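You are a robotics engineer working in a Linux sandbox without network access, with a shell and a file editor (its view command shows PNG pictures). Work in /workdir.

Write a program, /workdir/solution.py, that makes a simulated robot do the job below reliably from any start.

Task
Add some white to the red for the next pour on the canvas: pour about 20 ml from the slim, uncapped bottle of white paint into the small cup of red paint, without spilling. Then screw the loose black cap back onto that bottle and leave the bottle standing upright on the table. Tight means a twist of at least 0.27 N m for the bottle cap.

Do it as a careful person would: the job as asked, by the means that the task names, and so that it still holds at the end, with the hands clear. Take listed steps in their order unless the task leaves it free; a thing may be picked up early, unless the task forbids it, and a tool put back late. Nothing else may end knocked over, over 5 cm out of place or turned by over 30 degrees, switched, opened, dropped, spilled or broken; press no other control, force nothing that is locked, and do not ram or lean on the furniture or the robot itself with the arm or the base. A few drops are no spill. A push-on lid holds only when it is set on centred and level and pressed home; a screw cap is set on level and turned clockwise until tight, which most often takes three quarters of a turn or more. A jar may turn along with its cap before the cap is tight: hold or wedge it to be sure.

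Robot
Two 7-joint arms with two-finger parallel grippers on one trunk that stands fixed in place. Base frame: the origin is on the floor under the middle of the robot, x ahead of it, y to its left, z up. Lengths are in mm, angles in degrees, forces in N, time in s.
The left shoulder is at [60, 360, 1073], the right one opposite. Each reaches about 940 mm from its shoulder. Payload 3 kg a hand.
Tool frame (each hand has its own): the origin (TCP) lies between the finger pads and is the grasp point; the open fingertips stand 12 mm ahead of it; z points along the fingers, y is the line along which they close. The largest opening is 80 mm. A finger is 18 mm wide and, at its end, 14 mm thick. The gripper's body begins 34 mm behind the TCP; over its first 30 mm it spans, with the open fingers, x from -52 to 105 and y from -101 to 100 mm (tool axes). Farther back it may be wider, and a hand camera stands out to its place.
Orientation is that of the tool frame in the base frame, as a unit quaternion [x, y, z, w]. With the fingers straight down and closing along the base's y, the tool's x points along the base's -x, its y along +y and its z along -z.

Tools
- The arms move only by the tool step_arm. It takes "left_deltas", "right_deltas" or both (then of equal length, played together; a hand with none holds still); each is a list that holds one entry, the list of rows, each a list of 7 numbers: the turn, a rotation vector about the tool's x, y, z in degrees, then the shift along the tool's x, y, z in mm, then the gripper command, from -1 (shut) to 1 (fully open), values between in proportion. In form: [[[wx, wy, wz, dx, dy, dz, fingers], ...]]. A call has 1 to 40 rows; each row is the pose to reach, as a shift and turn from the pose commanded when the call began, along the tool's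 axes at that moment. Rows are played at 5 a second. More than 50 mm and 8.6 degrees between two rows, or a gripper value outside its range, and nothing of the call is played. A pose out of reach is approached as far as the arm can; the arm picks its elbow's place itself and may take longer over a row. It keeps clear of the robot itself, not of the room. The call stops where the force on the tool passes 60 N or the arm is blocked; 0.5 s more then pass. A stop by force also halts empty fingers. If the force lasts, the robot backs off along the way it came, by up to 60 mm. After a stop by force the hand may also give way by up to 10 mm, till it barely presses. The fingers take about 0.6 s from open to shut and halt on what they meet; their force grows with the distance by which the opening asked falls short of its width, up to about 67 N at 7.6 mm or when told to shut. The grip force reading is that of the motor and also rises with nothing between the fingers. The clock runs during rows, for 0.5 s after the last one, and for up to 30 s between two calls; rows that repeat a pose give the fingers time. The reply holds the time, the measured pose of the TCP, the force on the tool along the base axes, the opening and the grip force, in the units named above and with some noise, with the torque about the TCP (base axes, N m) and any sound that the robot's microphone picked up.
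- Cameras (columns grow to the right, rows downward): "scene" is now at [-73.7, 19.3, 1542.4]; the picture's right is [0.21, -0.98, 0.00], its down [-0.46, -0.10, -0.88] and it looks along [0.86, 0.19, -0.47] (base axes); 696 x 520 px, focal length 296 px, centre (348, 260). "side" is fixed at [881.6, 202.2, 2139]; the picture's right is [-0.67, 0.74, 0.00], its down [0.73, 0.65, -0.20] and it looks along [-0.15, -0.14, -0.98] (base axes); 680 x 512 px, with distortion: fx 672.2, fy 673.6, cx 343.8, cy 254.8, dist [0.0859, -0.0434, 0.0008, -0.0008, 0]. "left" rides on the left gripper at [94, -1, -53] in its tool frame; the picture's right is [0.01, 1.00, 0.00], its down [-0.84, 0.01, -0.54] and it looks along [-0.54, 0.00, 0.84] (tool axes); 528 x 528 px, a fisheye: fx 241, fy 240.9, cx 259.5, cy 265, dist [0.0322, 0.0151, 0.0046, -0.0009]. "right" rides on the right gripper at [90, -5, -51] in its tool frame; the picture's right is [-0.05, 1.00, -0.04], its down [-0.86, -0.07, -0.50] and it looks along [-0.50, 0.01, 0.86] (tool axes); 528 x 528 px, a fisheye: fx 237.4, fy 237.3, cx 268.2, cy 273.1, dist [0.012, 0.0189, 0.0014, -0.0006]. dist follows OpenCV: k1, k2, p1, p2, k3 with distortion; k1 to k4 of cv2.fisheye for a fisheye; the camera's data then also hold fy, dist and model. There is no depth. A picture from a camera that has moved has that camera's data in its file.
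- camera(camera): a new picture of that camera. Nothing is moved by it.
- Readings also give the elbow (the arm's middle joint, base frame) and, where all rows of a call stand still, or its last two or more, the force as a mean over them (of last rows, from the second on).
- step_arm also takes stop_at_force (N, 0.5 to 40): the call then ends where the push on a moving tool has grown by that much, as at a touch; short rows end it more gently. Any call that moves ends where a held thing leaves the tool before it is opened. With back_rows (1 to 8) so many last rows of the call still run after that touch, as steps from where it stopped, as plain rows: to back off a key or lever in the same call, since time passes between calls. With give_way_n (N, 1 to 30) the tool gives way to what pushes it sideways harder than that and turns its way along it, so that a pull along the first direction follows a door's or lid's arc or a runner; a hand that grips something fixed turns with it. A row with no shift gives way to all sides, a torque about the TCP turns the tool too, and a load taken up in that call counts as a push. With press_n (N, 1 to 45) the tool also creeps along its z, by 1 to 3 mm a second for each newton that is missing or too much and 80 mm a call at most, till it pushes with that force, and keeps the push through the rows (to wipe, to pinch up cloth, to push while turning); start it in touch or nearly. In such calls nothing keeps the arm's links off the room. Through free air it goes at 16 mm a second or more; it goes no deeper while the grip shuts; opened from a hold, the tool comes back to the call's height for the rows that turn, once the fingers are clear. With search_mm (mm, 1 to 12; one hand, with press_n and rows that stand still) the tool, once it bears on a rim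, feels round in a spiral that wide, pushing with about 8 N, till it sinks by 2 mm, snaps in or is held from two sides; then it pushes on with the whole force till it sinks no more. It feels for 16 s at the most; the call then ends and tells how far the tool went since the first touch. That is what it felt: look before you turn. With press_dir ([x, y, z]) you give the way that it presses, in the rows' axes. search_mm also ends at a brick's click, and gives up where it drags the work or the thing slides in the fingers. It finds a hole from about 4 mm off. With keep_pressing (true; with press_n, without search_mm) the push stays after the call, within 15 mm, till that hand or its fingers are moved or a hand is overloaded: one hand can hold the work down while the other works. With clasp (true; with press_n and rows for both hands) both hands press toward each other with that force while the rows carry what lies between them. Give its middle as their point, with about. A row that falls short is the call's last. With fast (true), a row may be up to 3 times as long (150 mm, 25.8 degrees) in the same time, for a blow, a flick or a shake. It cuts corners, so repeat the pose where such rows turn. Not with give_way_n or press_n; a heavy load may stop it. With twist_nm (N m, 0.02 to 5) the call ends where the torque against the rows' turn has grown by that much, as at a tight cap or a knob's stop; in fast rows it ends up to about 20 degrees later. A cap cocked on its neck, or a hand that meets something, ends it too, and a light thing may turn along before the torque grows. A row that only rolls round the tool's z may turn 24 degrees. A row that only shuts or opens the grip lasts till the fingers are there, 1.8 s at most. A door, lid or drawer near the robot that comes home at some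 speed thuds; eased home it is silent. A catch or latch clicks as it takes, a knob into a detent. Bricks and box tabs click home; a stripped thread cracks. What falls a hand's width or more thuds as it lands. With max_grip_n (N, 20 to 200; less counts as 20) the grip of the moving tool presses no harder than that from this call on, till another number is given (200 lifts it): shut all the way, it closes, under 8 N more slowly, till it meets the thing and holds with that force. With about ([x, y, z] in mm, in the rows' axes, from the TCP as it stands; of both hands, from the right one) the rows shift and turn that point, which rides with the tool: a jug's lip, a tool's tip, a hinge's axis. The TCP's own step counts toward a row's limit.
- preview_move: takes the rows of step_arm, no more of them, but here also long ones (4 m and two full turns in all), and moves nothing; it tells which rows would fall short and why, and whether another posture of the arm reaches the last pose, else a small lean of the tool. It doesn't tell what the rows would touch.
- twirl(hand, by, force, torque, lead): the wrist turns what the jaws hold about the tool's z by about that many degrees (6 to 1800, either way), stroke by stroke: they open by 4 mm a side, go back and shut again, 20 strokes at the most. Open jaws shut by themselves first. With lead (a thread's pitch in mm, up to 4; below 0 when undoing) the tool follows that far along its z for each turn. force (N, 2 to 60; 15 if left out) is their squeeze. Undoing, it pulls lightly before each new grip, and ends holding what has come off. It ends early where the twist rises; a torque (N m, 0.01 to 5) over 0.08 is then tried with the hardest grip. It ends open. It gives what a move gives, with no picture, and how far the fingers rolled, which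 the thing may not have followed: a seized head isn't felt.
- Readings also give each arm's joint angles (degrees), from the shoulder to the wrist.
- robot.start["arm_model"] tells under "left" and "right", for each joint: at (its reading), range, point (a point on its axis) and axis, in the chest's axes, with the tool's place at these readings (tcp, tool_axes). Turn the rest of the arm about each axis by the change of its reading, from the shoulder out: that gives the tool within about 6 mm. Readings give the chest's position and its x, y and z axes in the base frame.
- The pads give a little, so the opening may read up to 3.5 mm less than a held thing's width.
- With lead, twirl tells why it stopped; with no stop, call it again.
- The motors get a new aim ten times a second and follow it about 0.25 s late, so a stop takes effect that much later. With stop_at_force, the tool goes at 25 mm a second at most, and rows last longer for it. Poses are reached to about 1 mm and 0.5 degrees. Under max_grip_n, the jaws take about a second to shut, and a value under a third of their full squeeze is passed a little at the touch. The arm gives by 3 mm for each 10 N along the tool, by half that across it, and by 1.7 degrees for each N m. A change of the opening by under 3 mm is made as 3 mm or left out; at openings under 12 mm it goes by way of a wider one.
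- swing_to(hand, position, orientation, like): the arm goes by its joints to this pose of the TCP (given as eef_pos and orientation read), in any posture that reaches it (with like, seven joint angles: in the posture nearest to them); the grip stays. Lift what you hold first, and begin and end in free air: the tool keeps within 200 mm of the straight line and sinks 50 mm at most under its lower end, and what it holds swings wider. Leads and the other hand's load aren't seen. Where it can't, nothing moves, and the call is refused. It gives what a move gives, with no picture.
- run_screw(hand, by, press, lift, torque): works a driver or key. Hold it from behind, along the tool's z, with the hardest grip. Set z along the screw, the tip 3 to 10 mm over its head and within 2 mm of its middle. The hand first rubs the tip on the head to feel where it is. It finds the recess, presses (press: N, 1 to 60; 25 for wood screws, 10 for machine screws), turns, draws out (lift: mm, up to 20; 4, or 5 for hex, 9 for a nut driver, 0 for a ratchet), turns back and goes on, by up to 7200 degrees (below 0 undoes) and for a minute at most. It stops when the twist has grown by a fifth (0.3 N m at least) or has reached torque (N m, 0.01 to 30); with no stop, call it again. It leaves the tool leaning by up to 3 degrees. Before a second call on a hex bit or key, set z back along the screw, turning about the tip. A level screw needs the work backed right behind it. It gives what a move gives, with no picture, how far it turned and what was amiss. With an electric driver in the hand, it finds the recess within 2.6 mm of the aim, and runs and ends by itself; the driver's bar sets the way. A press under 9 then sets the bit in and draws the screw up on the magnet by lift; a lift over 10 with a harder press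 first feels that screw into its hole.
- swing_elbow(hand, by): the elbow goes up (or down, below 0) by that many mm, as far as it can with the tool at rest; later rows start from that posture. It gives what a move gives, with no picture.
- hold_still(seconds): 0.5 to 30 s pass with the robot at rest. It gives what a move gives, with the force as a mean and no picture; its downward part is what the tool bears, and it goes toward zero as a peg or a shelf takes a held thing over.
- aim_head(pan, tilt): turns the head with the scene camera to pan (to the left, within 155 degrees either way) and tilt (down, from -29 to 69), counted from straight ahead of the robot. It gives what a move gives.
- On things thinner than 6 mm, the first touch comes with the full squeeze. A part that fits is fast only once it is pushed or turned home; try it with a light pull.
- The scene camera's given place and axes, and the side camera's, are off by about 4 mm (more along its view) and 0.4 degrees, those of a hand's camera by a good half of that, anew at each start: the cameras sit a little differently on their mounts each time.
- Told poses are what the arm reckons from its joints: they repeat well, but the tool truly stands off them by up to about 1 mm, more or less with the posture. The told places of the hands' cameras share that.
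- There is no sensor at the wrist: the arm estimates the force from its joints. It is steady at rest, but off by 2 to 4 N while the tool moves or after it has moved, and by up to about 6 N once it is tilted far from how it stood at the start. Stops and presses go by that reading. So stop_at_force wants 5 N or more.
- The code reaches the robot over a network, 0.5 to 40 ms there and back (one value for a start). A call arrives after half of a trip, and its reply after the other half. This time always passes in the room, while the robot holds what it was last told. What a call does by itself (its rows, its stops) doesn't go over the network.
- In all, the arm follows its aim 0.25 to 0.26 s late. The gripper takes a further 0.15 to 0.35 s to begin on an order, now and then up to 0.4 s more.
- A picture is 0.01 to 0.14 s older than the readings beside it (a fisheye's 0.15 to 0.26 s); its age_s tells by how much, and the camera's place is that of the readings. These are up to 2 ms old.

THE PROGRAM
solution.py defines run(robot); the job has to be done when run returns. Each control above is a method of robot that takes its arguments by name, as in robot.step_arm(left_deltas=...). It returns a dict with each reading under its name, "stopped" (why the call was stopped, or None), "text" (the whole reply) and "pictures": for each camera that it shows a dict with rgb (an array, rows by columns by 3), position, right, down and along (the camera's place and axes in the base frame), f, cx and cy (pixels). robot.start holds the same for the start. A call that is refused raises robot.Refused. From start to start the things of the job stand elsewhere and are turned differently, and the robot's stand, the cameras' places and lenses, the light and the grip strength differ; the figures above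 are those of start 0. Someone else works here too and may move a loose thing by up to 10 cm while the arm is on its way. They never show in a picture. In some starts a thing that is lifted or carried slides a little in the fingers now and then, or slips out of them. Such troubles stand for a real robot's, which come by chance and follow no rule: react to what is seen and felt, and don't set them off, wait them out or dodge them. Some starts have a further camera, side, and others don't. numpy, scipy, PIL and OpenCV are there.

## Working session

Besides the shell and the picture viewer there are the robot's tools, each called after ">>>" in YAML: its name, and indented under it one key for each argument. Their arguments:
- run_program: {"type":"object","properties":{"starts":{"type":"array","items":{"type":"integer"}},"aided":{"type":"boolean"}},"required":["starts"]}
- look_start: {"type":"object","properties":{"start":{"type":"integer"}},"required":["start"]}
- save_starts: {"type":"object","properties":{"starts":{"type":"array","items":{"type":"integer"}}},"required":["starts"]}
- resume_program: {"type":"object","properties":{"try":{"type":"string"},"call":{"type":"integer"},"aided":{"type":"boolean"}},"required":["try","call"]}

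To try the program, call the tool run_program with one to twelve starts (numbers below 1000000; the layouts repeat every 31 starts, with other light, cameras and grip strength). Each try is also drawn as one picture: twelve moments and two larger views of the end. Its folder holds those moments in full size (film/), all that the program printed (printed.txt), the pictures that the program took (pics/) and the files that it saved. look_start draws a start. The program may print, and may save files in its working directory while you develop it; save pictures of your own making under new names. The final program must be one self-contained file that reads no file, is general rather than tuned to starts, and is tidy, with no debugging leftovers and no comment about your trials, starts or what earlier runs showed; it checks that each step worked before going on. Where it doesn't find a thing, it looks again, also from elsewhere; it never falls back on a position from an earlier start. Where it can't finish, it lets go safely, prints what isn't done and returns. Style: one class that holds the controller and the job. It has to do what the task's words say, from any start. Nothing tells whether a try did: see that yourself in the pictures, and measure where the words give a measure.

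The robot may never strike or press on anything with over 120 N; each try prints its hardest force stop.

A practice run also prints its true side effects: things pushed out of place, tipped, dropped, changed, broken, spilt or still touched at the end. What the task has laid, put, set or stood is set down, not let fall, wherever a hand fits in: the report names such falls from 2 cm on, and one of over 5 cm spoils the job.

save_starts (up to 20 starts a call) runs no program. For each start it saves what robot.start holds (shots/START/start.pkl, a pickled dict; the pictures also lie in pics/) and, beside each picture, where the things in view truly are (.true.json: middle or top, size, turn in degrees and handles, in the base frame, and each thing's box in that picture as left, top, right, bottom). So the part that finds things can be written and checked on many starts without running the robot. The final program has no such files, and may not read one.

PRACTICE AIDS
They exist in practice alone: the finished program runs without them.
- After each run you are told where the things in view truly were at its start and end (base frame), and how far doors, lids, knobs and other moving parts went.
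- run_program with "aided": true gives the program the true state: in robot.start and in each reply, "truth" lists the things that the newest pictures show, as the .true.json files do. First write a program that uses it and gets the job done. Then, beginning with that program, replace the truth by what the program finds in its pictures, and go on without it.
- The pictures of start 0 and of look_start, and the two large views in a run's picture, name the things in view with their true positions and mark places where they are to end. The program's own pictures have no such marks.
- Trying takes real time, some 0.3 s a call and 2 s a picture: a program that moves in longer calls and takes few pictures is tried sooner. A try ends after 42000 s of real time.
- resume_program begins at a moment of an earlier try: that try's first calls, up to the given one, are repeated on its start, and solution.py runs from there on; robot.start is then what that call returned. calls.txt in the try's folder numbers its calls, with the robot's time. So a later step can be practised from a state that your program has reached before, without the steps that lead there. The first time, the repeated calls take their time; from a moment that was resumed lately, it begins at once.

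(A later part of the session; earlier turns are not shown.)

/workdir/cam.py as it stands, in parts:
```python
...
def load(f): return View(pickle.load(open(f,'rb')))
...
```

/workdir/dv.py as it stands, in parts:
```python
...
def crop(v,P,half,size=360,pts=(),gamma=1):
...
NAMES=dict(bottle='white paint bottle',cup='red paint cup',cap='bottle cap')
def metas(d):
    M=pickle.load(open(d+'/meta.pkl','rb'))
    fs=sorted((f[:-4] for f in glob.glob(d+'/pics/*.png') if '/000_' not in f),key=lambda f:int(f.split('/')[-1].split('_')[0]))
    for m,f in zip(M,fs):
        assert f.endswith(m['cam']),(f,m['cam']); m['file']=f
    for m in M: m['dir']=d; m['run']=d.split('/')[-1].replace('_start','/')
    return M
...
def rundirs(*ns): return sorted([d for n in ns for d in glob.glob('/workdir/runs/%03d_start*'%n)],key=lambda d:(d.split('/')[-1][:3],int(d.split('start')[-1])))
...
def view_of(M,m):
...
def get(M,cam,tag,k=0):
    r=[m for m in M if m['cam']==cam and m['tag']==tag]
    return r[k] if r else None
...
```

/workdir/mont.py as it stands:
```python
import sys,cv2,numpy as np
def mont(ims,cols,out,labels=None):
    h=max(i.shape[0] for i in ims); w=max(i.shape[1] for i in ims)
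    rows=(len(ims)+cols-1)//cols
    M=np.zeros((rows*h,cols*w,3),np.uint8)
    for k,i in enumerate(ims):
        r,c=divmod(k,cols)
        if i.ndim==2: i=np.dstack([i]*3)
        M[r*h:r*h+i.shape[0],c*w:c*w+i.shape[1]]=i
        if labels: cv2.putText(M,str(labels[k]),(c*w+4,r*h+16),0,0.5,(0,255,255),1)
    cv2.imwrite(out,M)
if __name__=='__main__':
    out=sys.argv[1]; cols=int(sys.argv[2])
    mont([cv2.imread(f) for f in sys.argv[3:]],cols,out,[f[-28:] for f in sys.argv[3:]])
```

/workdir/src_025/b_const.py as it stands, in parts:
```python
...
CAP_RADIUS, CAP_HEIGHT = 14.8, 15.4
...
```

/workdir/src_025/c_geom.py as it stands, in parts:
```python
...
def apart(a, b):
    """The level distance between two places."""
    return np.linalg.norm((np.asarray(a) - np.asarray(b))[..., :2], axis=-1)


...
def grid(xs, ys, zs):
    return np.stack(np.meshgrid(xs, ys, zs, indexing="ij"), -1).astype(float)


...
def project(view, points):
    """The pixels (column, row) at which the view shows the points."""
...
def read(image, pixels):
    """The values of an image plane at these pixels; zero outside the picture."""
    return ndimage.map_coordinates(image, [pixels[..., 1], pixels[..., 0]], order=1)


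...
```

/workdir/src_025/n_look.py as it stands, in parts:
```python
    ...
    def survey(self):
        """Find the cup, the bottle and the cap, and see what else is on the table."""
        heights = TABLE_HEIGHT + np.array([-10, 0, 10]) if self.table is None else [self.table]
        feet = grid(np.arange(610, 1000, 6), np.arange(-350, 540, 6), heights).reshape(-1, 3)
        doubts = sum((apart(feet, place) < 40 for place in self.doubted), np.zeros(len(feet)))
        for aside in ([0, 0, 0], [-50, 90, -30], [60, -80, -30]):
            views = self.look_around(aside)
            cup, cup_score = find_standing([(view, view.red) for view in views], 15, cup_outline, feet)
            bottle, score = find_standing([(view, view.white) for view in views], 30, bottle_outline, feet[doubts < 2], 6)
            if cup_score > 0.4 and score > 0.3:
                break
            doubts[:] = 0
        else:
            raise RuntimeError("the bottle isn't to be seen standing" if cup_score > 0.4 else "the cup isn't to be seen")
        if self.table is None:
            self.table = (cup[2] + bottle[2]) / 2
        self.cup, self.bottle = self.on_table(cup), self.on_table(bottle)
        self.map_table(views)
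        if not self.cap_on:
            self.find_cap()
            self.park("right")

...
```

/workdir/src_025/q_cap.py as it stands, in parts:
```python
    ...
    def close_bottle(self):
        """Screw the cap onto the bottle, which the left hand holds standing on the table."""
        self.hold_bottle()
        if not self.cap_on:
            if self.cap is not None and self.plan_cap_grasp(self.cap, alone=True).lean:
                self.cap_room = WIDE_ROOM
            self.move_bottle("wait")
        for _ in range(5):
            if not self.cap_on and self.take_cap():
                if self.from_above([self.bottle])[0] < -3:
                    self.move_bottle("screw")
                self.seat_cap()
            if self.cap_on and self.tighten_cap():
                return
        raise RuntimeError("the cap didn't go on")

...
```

>>> run_program:
  starts: [0,2,5,6,11,17,22,26,27,42]
  aided: true

```text
start 0: the program ran to its end; ended at 156 s after 161 calls; force stops 0; side effects: none; picture: runs/028_start0/film.png
truly, at the start (base frame, mm): white paint bottle middle [876.0, 222.0, 881.0], turned -102.0 degrees; red paint cup middle [675.0, 129.0, 831.0], turned 165.0 degrees; bottle cap middle [799.0, -122.0, 812.0], turned -59.0 degrees; scale tare button middle [944.0, -165.0, 823.0], slid to -0.0 (shut 0.0, open 2.0)
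truly, at the end (base frame, mm): white paint bottle middle [876.0, 222.0, 881.0], turned -102.0 degrees; red paint cup middle [675.0, 129.0, 831.0], turned 165.0 degrees; bottle cap middle [764.0, -159.0, 812.0], turned -57.0 degrees; scale tare button middle [944.0, -165.0, 823.0], slid to -0.0 (shut 0.0, open 2.0); sponge middle [960.0, -279.0, 821.0]; scale middle [1026.0, -105.0, 813.0], turned -86.0 degrees; green-tipped stir stick middle [933.0, 130.0, 852.0], turned 171.0 degrees; green paint cup middle [957.0, 126.0, 831.0], turned -31.0 degrees; blue-tipped stir stick middle [1040.0, 83.0, 850.0], turned -162.0 degrees; blue paint cup middle [1060.0, 90.0, 831.0], turned -58.0 degrees; spray bottle trigger middle [1160.0, -289.0, 971.0], turned to -0.0 degrees (shut 0.0, open 20.0)
truly, parts that move: scale tare button slides from 0 (shut) to 2 (open) mm: -0 at the start, -0 to -0 on the way, -0 at the end; spray bottle trigger turns from 0 (shut) to 20 (open) degrees: -0 at the start, -0 to -0 on the way, -0 at the end; orange pot lid turns from 0 (shut) to 130 (open) degrees: -0 at the start, -0 to -0 on the way, -0 at the end
0 0 0 0 0 0 0

start 2: the program ran to its end; ended at 169 s after 161 calls; force stops 0; side effects: none; picture: runs/028_start2/film.png
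truly, at the start (base frame, mm): white paint bottle middle [828.0, 34.0, 879.0], turned 110.0 degrees; red paint cup middle [752.0, 157.0, 829.0], turned -95.0 degrees; bottle cap middle [745.0, -256.0, 811.0], turned -66.0 degrees
truly, at the end (base frame, mm): white paint bottle middle [828.0, 34.0, 879.0], turned 110.0 degrees; red paint cup middle [752.0, 157.0, 829.0], turned -95.0 degrees; bottle cap middle [690.0, -325.0, 811.0], turned -25.0 degrees; scale tare button middle [885.0, -324.0, 822.0], slid to -0.0 (shut 0.0, open 2.0); sponge middle [883.0, -444.0, 819.0]; scale middle [980.0, -285.0, 812.0], turned -101.0 degrees; green-tipped stir stick middle [935.0, -32.0, 851.0], turned 124.0 degrees; green paint cup middle [948.0, -52.0, 829.0], turned -78.0 degrees; spray bottle trigger middle [1112.0, -428.0, 970.0], turned to -0.0 degrees (shut 0.0, open 20.0); blue-tipped stir stick middle [1029.0, 0.0, 848.0], turned -142.0 degrees
truly, parts that move: scale tare button slides from 0 (shut) to 2 (open) mm: -0 at the start, -0 to -0 on the way, -0 at the end; spray bottle trigger turns from 0 (shut) to 20 (open) degrees: -0 at the start, -0 to -0 on the way, -0 at the end; orange pot lid turns from 0 (shut) to 130 (open) degrees: -0 at the start, -0 to -0 on the way, -0 at the end
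0 180 0 180 180 180 180

start 5: the program ran to its end; ended at 157 s after 161 calls; force stops 0; side effects: none; picture: runs/028_start5/film.png
truly, at the start (base frame, mm): white paint bottle middle [677.0, 175.0, 883.0], turned 106.0 degrees; red paint cup middle [873.0, 321.0, 833.0], turned -35.0 degrees; bottle cap middle [767.0, -137.0, 815.0], turned -107.0 degrees
truly, at the end (base frame, mm): 
truly, parts that move: scale tare button slides from 0 (shut) to 2 (open) mm: -0 at the start, -0 to -0 on the way, -0 at the end; spray bottle trigger turns from 0 (shut) to 20 (open) degrees: -0 at the start, -0 to -0 on the way, -0 at the end; orange pot lid turns from 0 (shut) to 130 (open) degrees: -0 at the start, -0 to -0 on the way, -0 at the end
0 0 0 0 180 90 90

start 6: the program ran to its end; ended at 158 s after 161 calls; force stops 0; side effects: none; picture: runs/028_start6/film.png
truly, at the start (base frame, mm): white paint bottle middle [757.0, 182.0, 883.0], turned 3.0 degrees; red paint cup middle [781.0, 342.0, 833.0], turned -62.0 degrees
truly, at the end (base frame, mm): white paint bottle middle [757.0, 182.0, 883.0], turned 3.0 degrees; red paint cup middle [781.0, 342.0, 833.0], turned -62.0 degrees; bottle cap middle [766.0, -141.0, 815.0], turned -135.0 degrees; scale tare button middle [978.0, -159.0, 826.0], slid to -0.0 (shut 0.0, open 2.0); sponge middle [949.0, -298.0, 823.0]; green-tipped stir stick middle [936.0, 95.0, 855.0], turned 123.0 degrees; scale middle [1017.0, -65.0, 816.0], turned -55.0 degrees; green paint cup middle [949.0, 75.0, 833.0], turned -79.0 degrees; blue-tipped stir stick middle [1038.0, 149.0, 852.0], turned -165.0 degrees
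truly, parts that move: scale tare button slides from 0 (shut) to 2 (open) mm: -0 at the start, -0 to -0 on the way, -0 at the end; spray bottle trigger turns from 0 (shut) to 20 (open) degrees: -0 at the start, -0 to -0 on the way, -0 at the end
0 0 0 0 0 0 0

start 11: the program ran to its end; ended at 158 s after 161 calls; force stops 0; side effects: none; picture: runs/028_start11/film.png
truly, at the start (base frame, mm): white paint bottle middle [710.0, 51.0, 871.0], turned 130.0 degrees; red paint cup middle [793.0, 80.0, 821.0], turned 126.0 degrees; bottle cap middle [765.0, -193.0, 803.0], turned -153.0 degrees; scale tare button middle [883.0, -123.0, 814.0], slid to -0.0 (shut 0.0, open 2.0)
truly, at the end (base frame, mm): white paint bottle middle [710.0, 51.0, 871.0], turned 130.0 degrees; red paint cup middle [793.0, 80.0, 821.0], turned 126.0 degrees; bottle cap middle [745.0, -209.0, 803.0], turned 107.0 degrees; scale tare button middle [883.0, -123.0, 814.0], slid to -0.0 (shut 0.0, open 2.0); scale middle [984.0, -135.0, 804.0], turned -129.0 degrees; sponge middle [993.0, -403.0, 811.0]; green paint cup middle [940.0, 63.0, 821.0], turned -92.0 degrees; green-tipped stir stick middle [932.0, 86.0, 842.0], turned 110.0 degrees; spray bottle trigger middle [1098.0, -378.0, 961.0], turned to -0.0 degrees (shut 0.0, open 20.0); blue-tipped stir stick middle [1067.0, 8.0, 840.0], turned 133.0 degrees; blue paint cup middle [1082.0, -8.0, 821.0], turned -123.0 degrees
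truly, parts that move: scale tare button slides from 0 (shut) to 2 (open) mm: -0 at the start, -0 to -0 on the way, -0 at the end; spray bottle trigger turns from 0 (shut) to 20 (open) degrees: -0 at the start, -0 to -0 on the way, -0 at the end; orange pot lid turns from 0 (shut) to 130 (open) degrees: -0 at the start, -0 to -0 on the way, -0 at the end
0 90 90 180 180 180 180

start 17: the program ran to its end; ended at 156 s after 161 calls; force stops 0; side effects: none; picture: runs/028_start17/film.png
truly, at the start (base frame, mm): white paint bottle middle [859.0, 78.0, 872.0], turned -67.0 degrees; red paint cup middle [726.0, 388.0, 822.0], turned 140.0 degrees; bottle cap middle [787.0, -158.0, 804.0], turned -126.0 degrees
truly, at the end (base frame, mm): white paint bottle middle [859.0, 78.0, 872.0], turned -67.0 degrees; red paint cup middle [726.0, 388.0, 822.0], turned 140.0 degrees; bottle cap middle [763.0, -179.0, 804.0], turned 29.0 degrees; scale tare button middle [881.0, -89.0, 815.0], slid to -0.0 (shut 0.0, open 2.0); scale middle [983.0, -87.0, 805.0], turned -121.0 degrees; sponge middle [955.0, -327.0, 812.0]; green paint cup middle [934.0, 134.0, 822.0], turned -121.0 degrees; green-tipped stir stick middle [938.0, 157.0, 844.0], turned 81.0 degrees; blue-tipped stir stick middle [1039.0, 110.0, 841.0], turned -147.0 degrees; spray bottle trigger middle [1163.0, -304.0, 963.0], turned to -0.0 degrees (shut 0.0, open 20.0); water spray bottle middle [1148.0, -329.0, 901.0], turned -122.0 degrees
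truly, parts that move: scale tare button slides from 0 (shut) to 2 (open) mm: -0 at the start, -0 to -0 on the way, -0 at the end; spray bottle trigger turns from 0 (shut) to 20 (open) degrees: -0 at the start, -0 to -0 on the way, -0 at the end; orange pot lid turns from 0 (shut) to 130 (open) degrees: -0 at the start, -0 to -0 on the way, -0 at the end
0 0 0 180 180 180 180

start 22: the program ran to its end; ended at 156 s after 161 calls; force stops 0; side effects: none; picture: runs/028_start22/film.png
truly, at the start (base frame, mm): white paint bottle middle [799.0, 94.0, 874.0], turned -133.0 degrees; red paint cup middle [776.0, 346.0, 824.0], turned 155.0 degrees; bottle cap middle [780.0, -131.0, 805.0], turned -71.0 degrees
truly, at the end (base frame, mm): white paint bottle middle [799.0, 94.0, 874.0], turned -133.0 degrees; red paint cup middle [776.0, 346.0, 824.0], turned 155.0 degrees; bottle cap middle [731.0, -181.0, 805.0], turned -82.0 degrees; scale tare button middle [945.0, -186.0, 817.0], slid to -0.0 (shut 0.0, open 2.0); scale middle [1043.0, -157.0, 806.0], turned -106.0 degrees; sponge middle [1030.0, -317.0, 814.0]; blue-tipped stir stick middle [1027.0, 93.0, 843.0], turned 117.0 degrees; blue paint cup middle [1037.0, 74.0, 824.0], turned -139.0 degrees; green-tipped stir stick middle [995.0, 174.0, 845.0], turned 124.0 degrees; green paint cup middle [1008.0, 155.0, 824.0], turned -78.0 degrees
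truly, parts that move: scale tare button slides from 0 (shut) to 2 (open) mm: -0 at the start, -0 to -0 on the way, -0 at the end
0 0 0 0 0 0 0

start 26: the program ran to its end; ended at 163 s after 161 calls; force stops 0; side effects: none; picture: runs/028_start26/film.png
truly, at the start (base frame, mm): white paint bottle middle [781.0, -7.0, 883.0], turned 107.0 degrees; red paint cup middle [789.0, 237.0, 833.0], turned -116.0 degrees; bottle cap middle [817.0, -281.0, 815.0], turned -72.0 degrees
truly, at the end (base frame, mm): 
truly, parts that move: scale tare button slides from 0 (shut) to 2 (open) mm: -0 at the start, -0 to -0 on the way, -0 at the end; spray bottle trigger turns from 0 (shut) to 20 (open) degrees: -0 at the start, -0 to -0 on the way, -0 at the end; orange pot lid turns from 0 (shut) to 130 (open) degrees: -0 at the start, -0 to -0 on the way, -0 at the end
0 0 0 0 0 90 90

start 27: the program ran to its end; ended at 166 s after 161 calls; force stops 0; side effects: none; picture: runs/028_start27/film.png
truly, at the start (base frame, mm): white paint bottle middle [778.0, -66.0, 872.0], turned 60.0 degrees; red paint cup middle [769.0, 34.0, 821.0], turned 58.0 degrees; bottle cap middle [786.0, -261.0, 803.0], turned -90.0 degrees
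truly, at the end (base frame, mm): 
truly, parts that move: scale tare button slides from 0 (shut) to 2 (open) mm: -0 at the start, -0 to -0 on the way, -0 at the end; spray bottle trigger turns from 0 (shut) to 20 (open) degrees: -0 at the start, -0 to -0 on the way, -0 at the end; orange pot lid turns from 0 (shut) to 130 (open) degrees: -0 at the start, -0 to -0 on the way, -0 at the end
0 0 180 180 180 180 180

start 42: the program ran to its end; ended at 164 s after 161 calls; force stops 0; side effects: none; picture: runs/028_start42/film.png
truly, at the start (base frame, mm): white paint bottle middle [710.0, 51.0, 871.0], turned 130.0 degrees; red paint cup middle [793.0, 80.0, 821.0], turned 126.0 degrees; bottle cap middle [765.0, -193.0, 803.0], turned -153.0 degrees; scale tare button middle [883.0, -123.0, 814.0], slid to -0.0 (shut 0.0, open 2.0)
truly, at the end (base frame, mm): white paint bottle middle [710.0, 51.0, 871.0], turned 130.0 degrees; red paint cup middle [793.0, 80.0, 821.0], turned 126.0 degrees; bottle cap middle [716.0, -237.0, 803.0], turned 19.0 degrees; scale tare button middle [883.0, -123.0, 814.0], slid to -0.0 (shut 0.0, open 2.0); scale middle [984.0, -135.0, 804.0], turned -129.0 degrees; sponge middle [993.0, -404.0, 811.0]; green paint cup middle [940.0, 63.0, 821.0], turned -92.0 degrees; green-tipped stir stick middle [932.0, 86.0, 842.0], turned 110.0 degrees; spray bottle trigger middle [1098.0, -378.0, 961.0], turned to -0.0 degrees (shut 0.0, open 20.0); blue-tipped stir stick middle [1067.0, 8.0, 840.0], turned 133.0 degrees; blue paint cup middle [1082.0, -8.0, 821.0], turned -123.0 degrees
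truly, parts that move: scale tare button slides from 0 (shut) to 2 (open) mm: -0 at the start, -0 to -0 on the way, -0 at the end; orange pot lid turns from 0 (shut) to 130 (open) degrees: -0 at the start, -0 to -0 on the way, -0 at the end; spray bottle trigger turns from 0 (shut) to 20 (open) degrees: -0 at the start, -0 to -0 on the way, -0 at the end
0 0 180 180 180 180 180
```

```bash
cd /workdir && cat > t1.py <<'E'
from dv import *
D=[]
for d in rundirs(28):
    M=metas(d); i=0
    while i<len(M):
        m=M[i]; n={'far':3,'near':2,'close':2}.get(m['tag'],1)
        if n>1 and NAMES['cap'] in m['seen']:
            vs=[view_of(M,x) for x in M[i:i+n]]; v=vs[-1]; g1=v.grey.copy()
            v.grey=np.mean([x.grey for x in vs],0); v.rgb=np.mean([x.rgb for x in vs],0).astype(np.float16); del v.white,v.red
            c=M[i+n-1]['truth'][NAMES['cap']]
            D.append(dict(run=m['run'],tag=m['tag'],v=v,cap=c,table=M[1]['truth'][NAMES['bottle']]['foot_top_z'][0]))
        i+=n
    print(M[0]['run'],[(x['cap']['tilt'],*map(int,x['cap']['centre'])) for x in D if x['run']==M[0]['run'] and x['tag']=='near'])
pickle.dump(D,open('v/caps.pkl','wb'))
ims=[];lab=[]
for tag,half in (('far',22),('near',36),('close',55)):
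    for tilt in (0,180,90):
        seen=set()
        sel=[x for x in D if x['tag']==tag and x['cap']['tilt']==tilt]
        if tilt!=90: sel=[x for x in sel if x['run'][4:] in ('2','5','11','17','27','42') and not (x['run'] in seen or seen.add(x['run']))]
        for x in (sel+sel*6)[:6]:
            ims.append(crop(x['v'],x['cap']['centre'],half,size=130,gamma=0.6)); lab.append('')
mont(ims,12,'v/e1.png',lab)
E
python t1.py
```

```text
028/0 [(0, 799, -122, 812), (0, 778, -142, 812), (0, 766, -157, 812), (0, 760, -163, 812), (0, 760, -163, 812), (0, 770, -152, 812), (0, 769, -153, 812)]
028/2 [(0, 745, -256, 811), (180, 706, -284, 811), (0, 678, -339, 811), (180, 698, -307, 811), (180, 720, -279, 811), (180, 712, -298, 811)]
028/5 [(0, 767, -137, 815), (0, 739, -168, 815), (0, 756, -161, 815), (0, 752, -157, 815), (180, 719, -190, 815), (90, 763, -141, 822)]
028/6 [(0, 789, -117, 815), (0, 776, -133, 815), (0, 759, -150, 815), (0, 753, -154, 815), (0, 758, -145, 815), (0, 754, -152, 815), (0, 753, -154, 815)]
028/11 [(0, 765, -193, 803), (90, 741, -216, 810), (90, 770, -236, 915), (180, 783, -205, 803), (180, 744, -219, 803), (180, 732, -221, 803)]
028/17 [(0, 787, -158, 804), (0, 765, -179, 804), (0, 753, -190, 804), (180, 726, -213, 804), (180, 753, -186, 804)]
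028/22 [(0, 780, -131, 805), (0, 759, -151, 805), (0, 753, -161, 805), (0, 746, -164, 805), (0, 753, -159, 805), (0, 766, -146, 805), (0, 753, -161, 805)]
028/26 [(0, 817, -281, 815), (0, 784, -319, 815), (0, 779, -323, 815), (0, 786, -318, 815), (0, 773, -327, 815), (90, 780, -319, 822)]
028/27 [(0, 786, -261, 803), (0, 761, -303, 803), (180, 761, -336, 803)]
028/42 [(0, 765, -193, 803), (0, 729, -226, 803), (180, 725, -227, 803), (180, 732, -223, 803), (180, 745, -212, 803)]
```

View /workdir/v/e1.png

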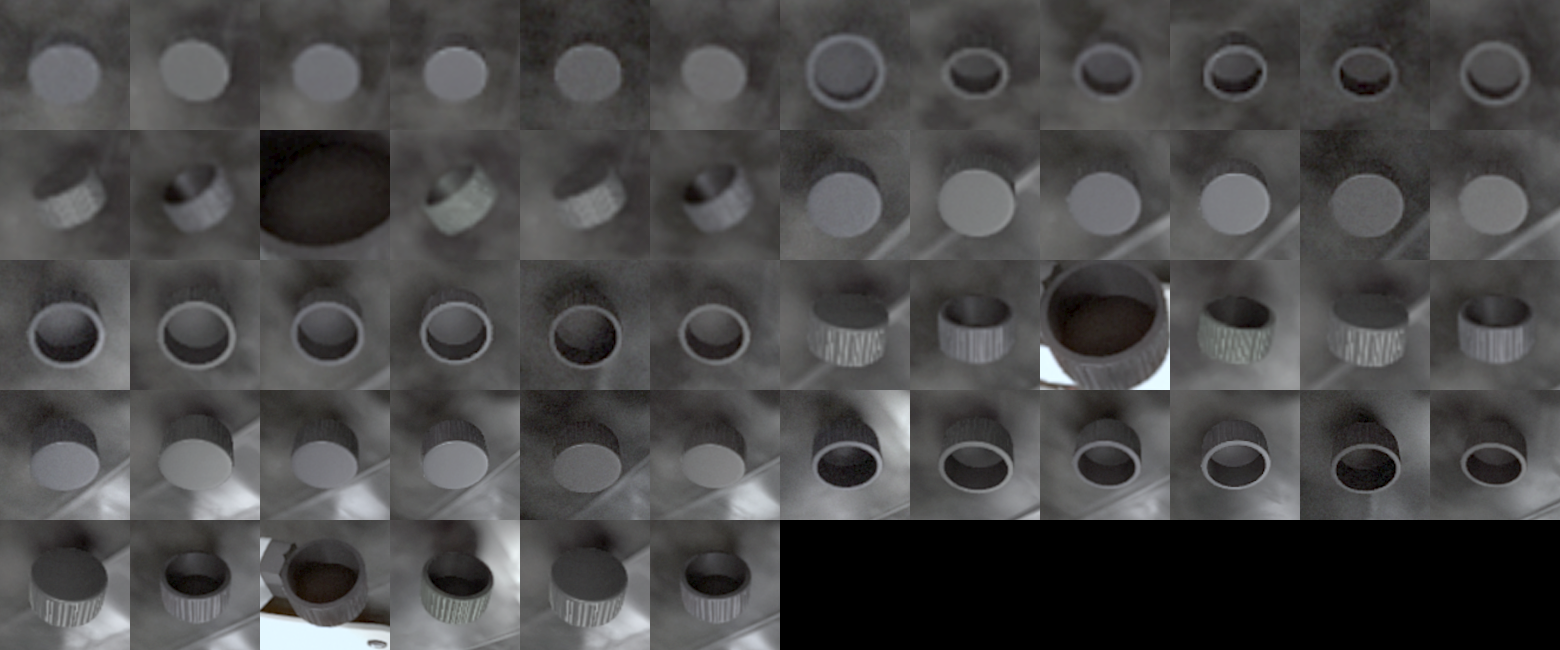

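```bash
cd /workdir && cat > t2.py <<'E'
from dv import *
import sys
D=pickle.load(open('v/caps.pkl','rb'))
if not os.path.exists('v/caps_up.pkl'):
    U=[]
    for d in rundirs(18,19,20,21,22,23,24,25):
        if not os.path.exists(d+'/meta.pkl'): continue
        M=metas(d); done=set()
        for i,m in enumerate(M):
            if m['tag'] in('find_cap','take_cap') and m['tag'] not in done and NAMES['cap'] in m.get('seen',[]):
                done.add(m['tag']); n=3 if m['tag']=='find_cap' and all(x['tag']=='find_cap' for x in M[i:i+3]) else 1
                try: vs=[view_of(M,x) for x in M[i:i+n]]
                except Exception as e: continue
                v=vs[-1]; v.grey=np.mean([x.grey for x in vs],0); del v.white,v.red,v.rgb
                c=m['truth'][NAMES['cap']]; U.append(dict(run=m['run'],tag='far' if m['tag']=='find_cap' else 'near',v=v,cap=c,table=m['job']['table']))
    pickle.dump(U,open('v/caps_up.pkl','wb'))
D+=pickle.load(open('v/caps_up.pkl','rb'))
def both(view, middle, span, ri, ro, w):
    steps = np.arange(-span - 20, span + 21.0)
    places = middle + grid(steps, steps, [0])[:, :, 0]
    pixels = project(view, places)
    image = np.log(cv2.GaussianBlur(read(view.grey, pixels), (0, 0), 1.0) + 10)
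    dark = (read(view.valid, pixels) > 0.5) & (image < np.median(image) + 1.0)
    down, across = np.gradient(image - 0.7 * cv2.GaussianBlur(image, (0, 0), 2.5))
    slope = across + 1j * down
    strength = np.abs(slope) / np.hypot(np.abs(slope), 0.02)
    around = np.arange(-20, 21) + 1j * np.arange(-20, 21)[:, None]
    def edge(radius,power):
        rim=np.exp(-0.5 * (np.abs(around) - radius) ** 2)
        field = strength * np.exp(1j * power * np.angle(slope))
        kernel = rim / rim.sum() * np.exp(1j * power * np.angle(-around))
        return cv2.filter2D(field.real, -1, kernel.real) + cv2.filter2D(field.imag, -1, kernel.imag)
    core=np.abs(around) < CAP_RADIUS - 3.3
    up=0.2*edge(CAP_RADIUS,1)+0.5*edge(CAP_RADIUS,2)+0.3*edge(CAP_RADIUS,4)-0.5 * cv2.filter2D(strength, -1, core / core.sum())
    dn=w*np.minimum(edge(ro,1),-edge(ri,1))+(1-w)*(edge(ri,2)+edge(ri,4))/2
    ok=(cv2.blur(dark.astype(float), (33, 33)) > 0.85)
    return places[20:-20,20:-20],(up*ok)[20:-20,20:-20],(dn*ok)[20:-20,20:-20]
for ri,ro,w in ((12,15.2,1),(12,15.2,.5),(12.4,15.2,.5),(11.6,15.2,.5)):
  print('==',ri,ro,w)
  for tag in ('far','near'):
    for tilt in (0,180):
        R=[]
        for x in D:
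            if x['tag']==tag and x['cap']['tilt']==tilt:
                c=np.array([*x['cap']['centre'][:2],x['table']+CAP_HEIGHT])
                P,up,dn=both(x['v'],c,140 if tag=='far' else 15,ri,ro,w); near=apart(P,c)<7
                R.append((up[near].max(),dn[near].max(),up[near].max()-dn[near].max(),up[~near].max(),dn[~near].max()))
        R=np.array(R); print(tag,tilt,len(R),'min',R.min(0),'med',np.median(R,0),'max',R.max(0))
E
time python t2.py
```

```text
== 12 15.2 1
far 0 84 min [ 0.07  0.    0.01 -0.    0.15] med [0.63 0.35 0.26 0.1  0.22] max [0.71 0.54 0.55 0.31 0.31]
far 180 14 min [ 0.24  0.53 -0.36  0.05  0.21] med [ 0.3   0.64 -0.33  0.08  0.25] max [ 0.39  0.68 -0.25  0.12  0.35]
near 0 64 min [ 0.3   0.11  0.03 -0.14  0.05] med [ 0.65  0.41  0.22 -0.05  0.11] max [0.71 0.58 0.49 0.28 0.21]
near 180 14 min [ 0.29  0.59 -0.37 -0.26  0.06] med [ 0.37  0.69 -0.31 -0.16  0.11] max [ 0.44  0.73 -0.24 -0.1   0.22]
== 12 15.2 0.5
far 0 84 min [ 0.07  0.04  0.03 -0.    0.09] med [0.63 0.41 0.2  0.1  0.16] max [0.71 0.63 0.41 0.31 0.22]
far 180 14 min [ 0.24  0.67 -0.45  0.05  0.15] med [ 0.3   0.72 -0.41  0.08  0.18] max [ 0.39  0.75 -0.31  0.12  0.27]
near 0 64 min [ 0.3   0.14  0.05 -0.14  0.01] med [ 0.65  0.5   0.14 -0.05  0.06] max [0.71 0.65 0.29 0.28 0.18]
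near 180 14 min [ 0.29  0.64 -0.38 -0.26  0.03] med [ 0.37  0.73 -0.35 -0.16  0.08] max [ 0.44  0.76 -0.28 -0.1   0.2 ]
== 12.4 15.2 0.5
far 0 84 min [ 0.07  0.03  0.03 -0.    0.09] med [0.63 0.35 0.27 0.1  0.15] max [0.71 0.52 0.43 0.31 0.21]
far 180 14 min [ 0.24  0.67 -0.44  0.05  0.15] med [ 0.3   0.72 -0.41  0.08  0.18] max [ 0.39  0.75 -0.33  0.12  0.27]
near 0 64 min [ 0.3   0.09  0.04 -0.14  0.01] med [ 0.65  0.41  0.22 -0.05  0.06] max [0.71 0.55 0.38 0.28 0.17]
near 180 14 min [ 0.29  0.67 -0.41 -0.26  0.04] med [ 0.37  0.75 -0.38 -0.16  0.09] max [ 0.44  0.78 -0.31 -0.1   0.19]
== 11.6 15.2 0.5
far 0 84 min [ 0.07  0.05 -0.02 -0.    0.1 ] med [0.63 0.48 0.13 0.1  0.17] max [0.71 0.71 0.39 0.31 0.23]
far 180 14 min [ 0.24  0.64 -0.44  0.05  0.15] med [ 0.3   0.69 -0.39  0.08  0.2 ] max [ 0.39  0.74 -0.28  0.12  0.27]
near 0 64 min [ 0.3   0.18 -0.01 -0.14  0.02] med [ 0.65  0.56  0.08 -0.05  0.06] max [0.71 0.71 0.21 0.28 0.18]
near 180 14 min [ 0.29  0.59 -0.35 -0.26  0.03] med [ 0.37  0.69 -0.31 -0.16  0.07] max [ 0.44  0.72 -0.24 -0.1   0.18]
real	1m1.051s
user	0m58.828s
sys	0m1.764s
```

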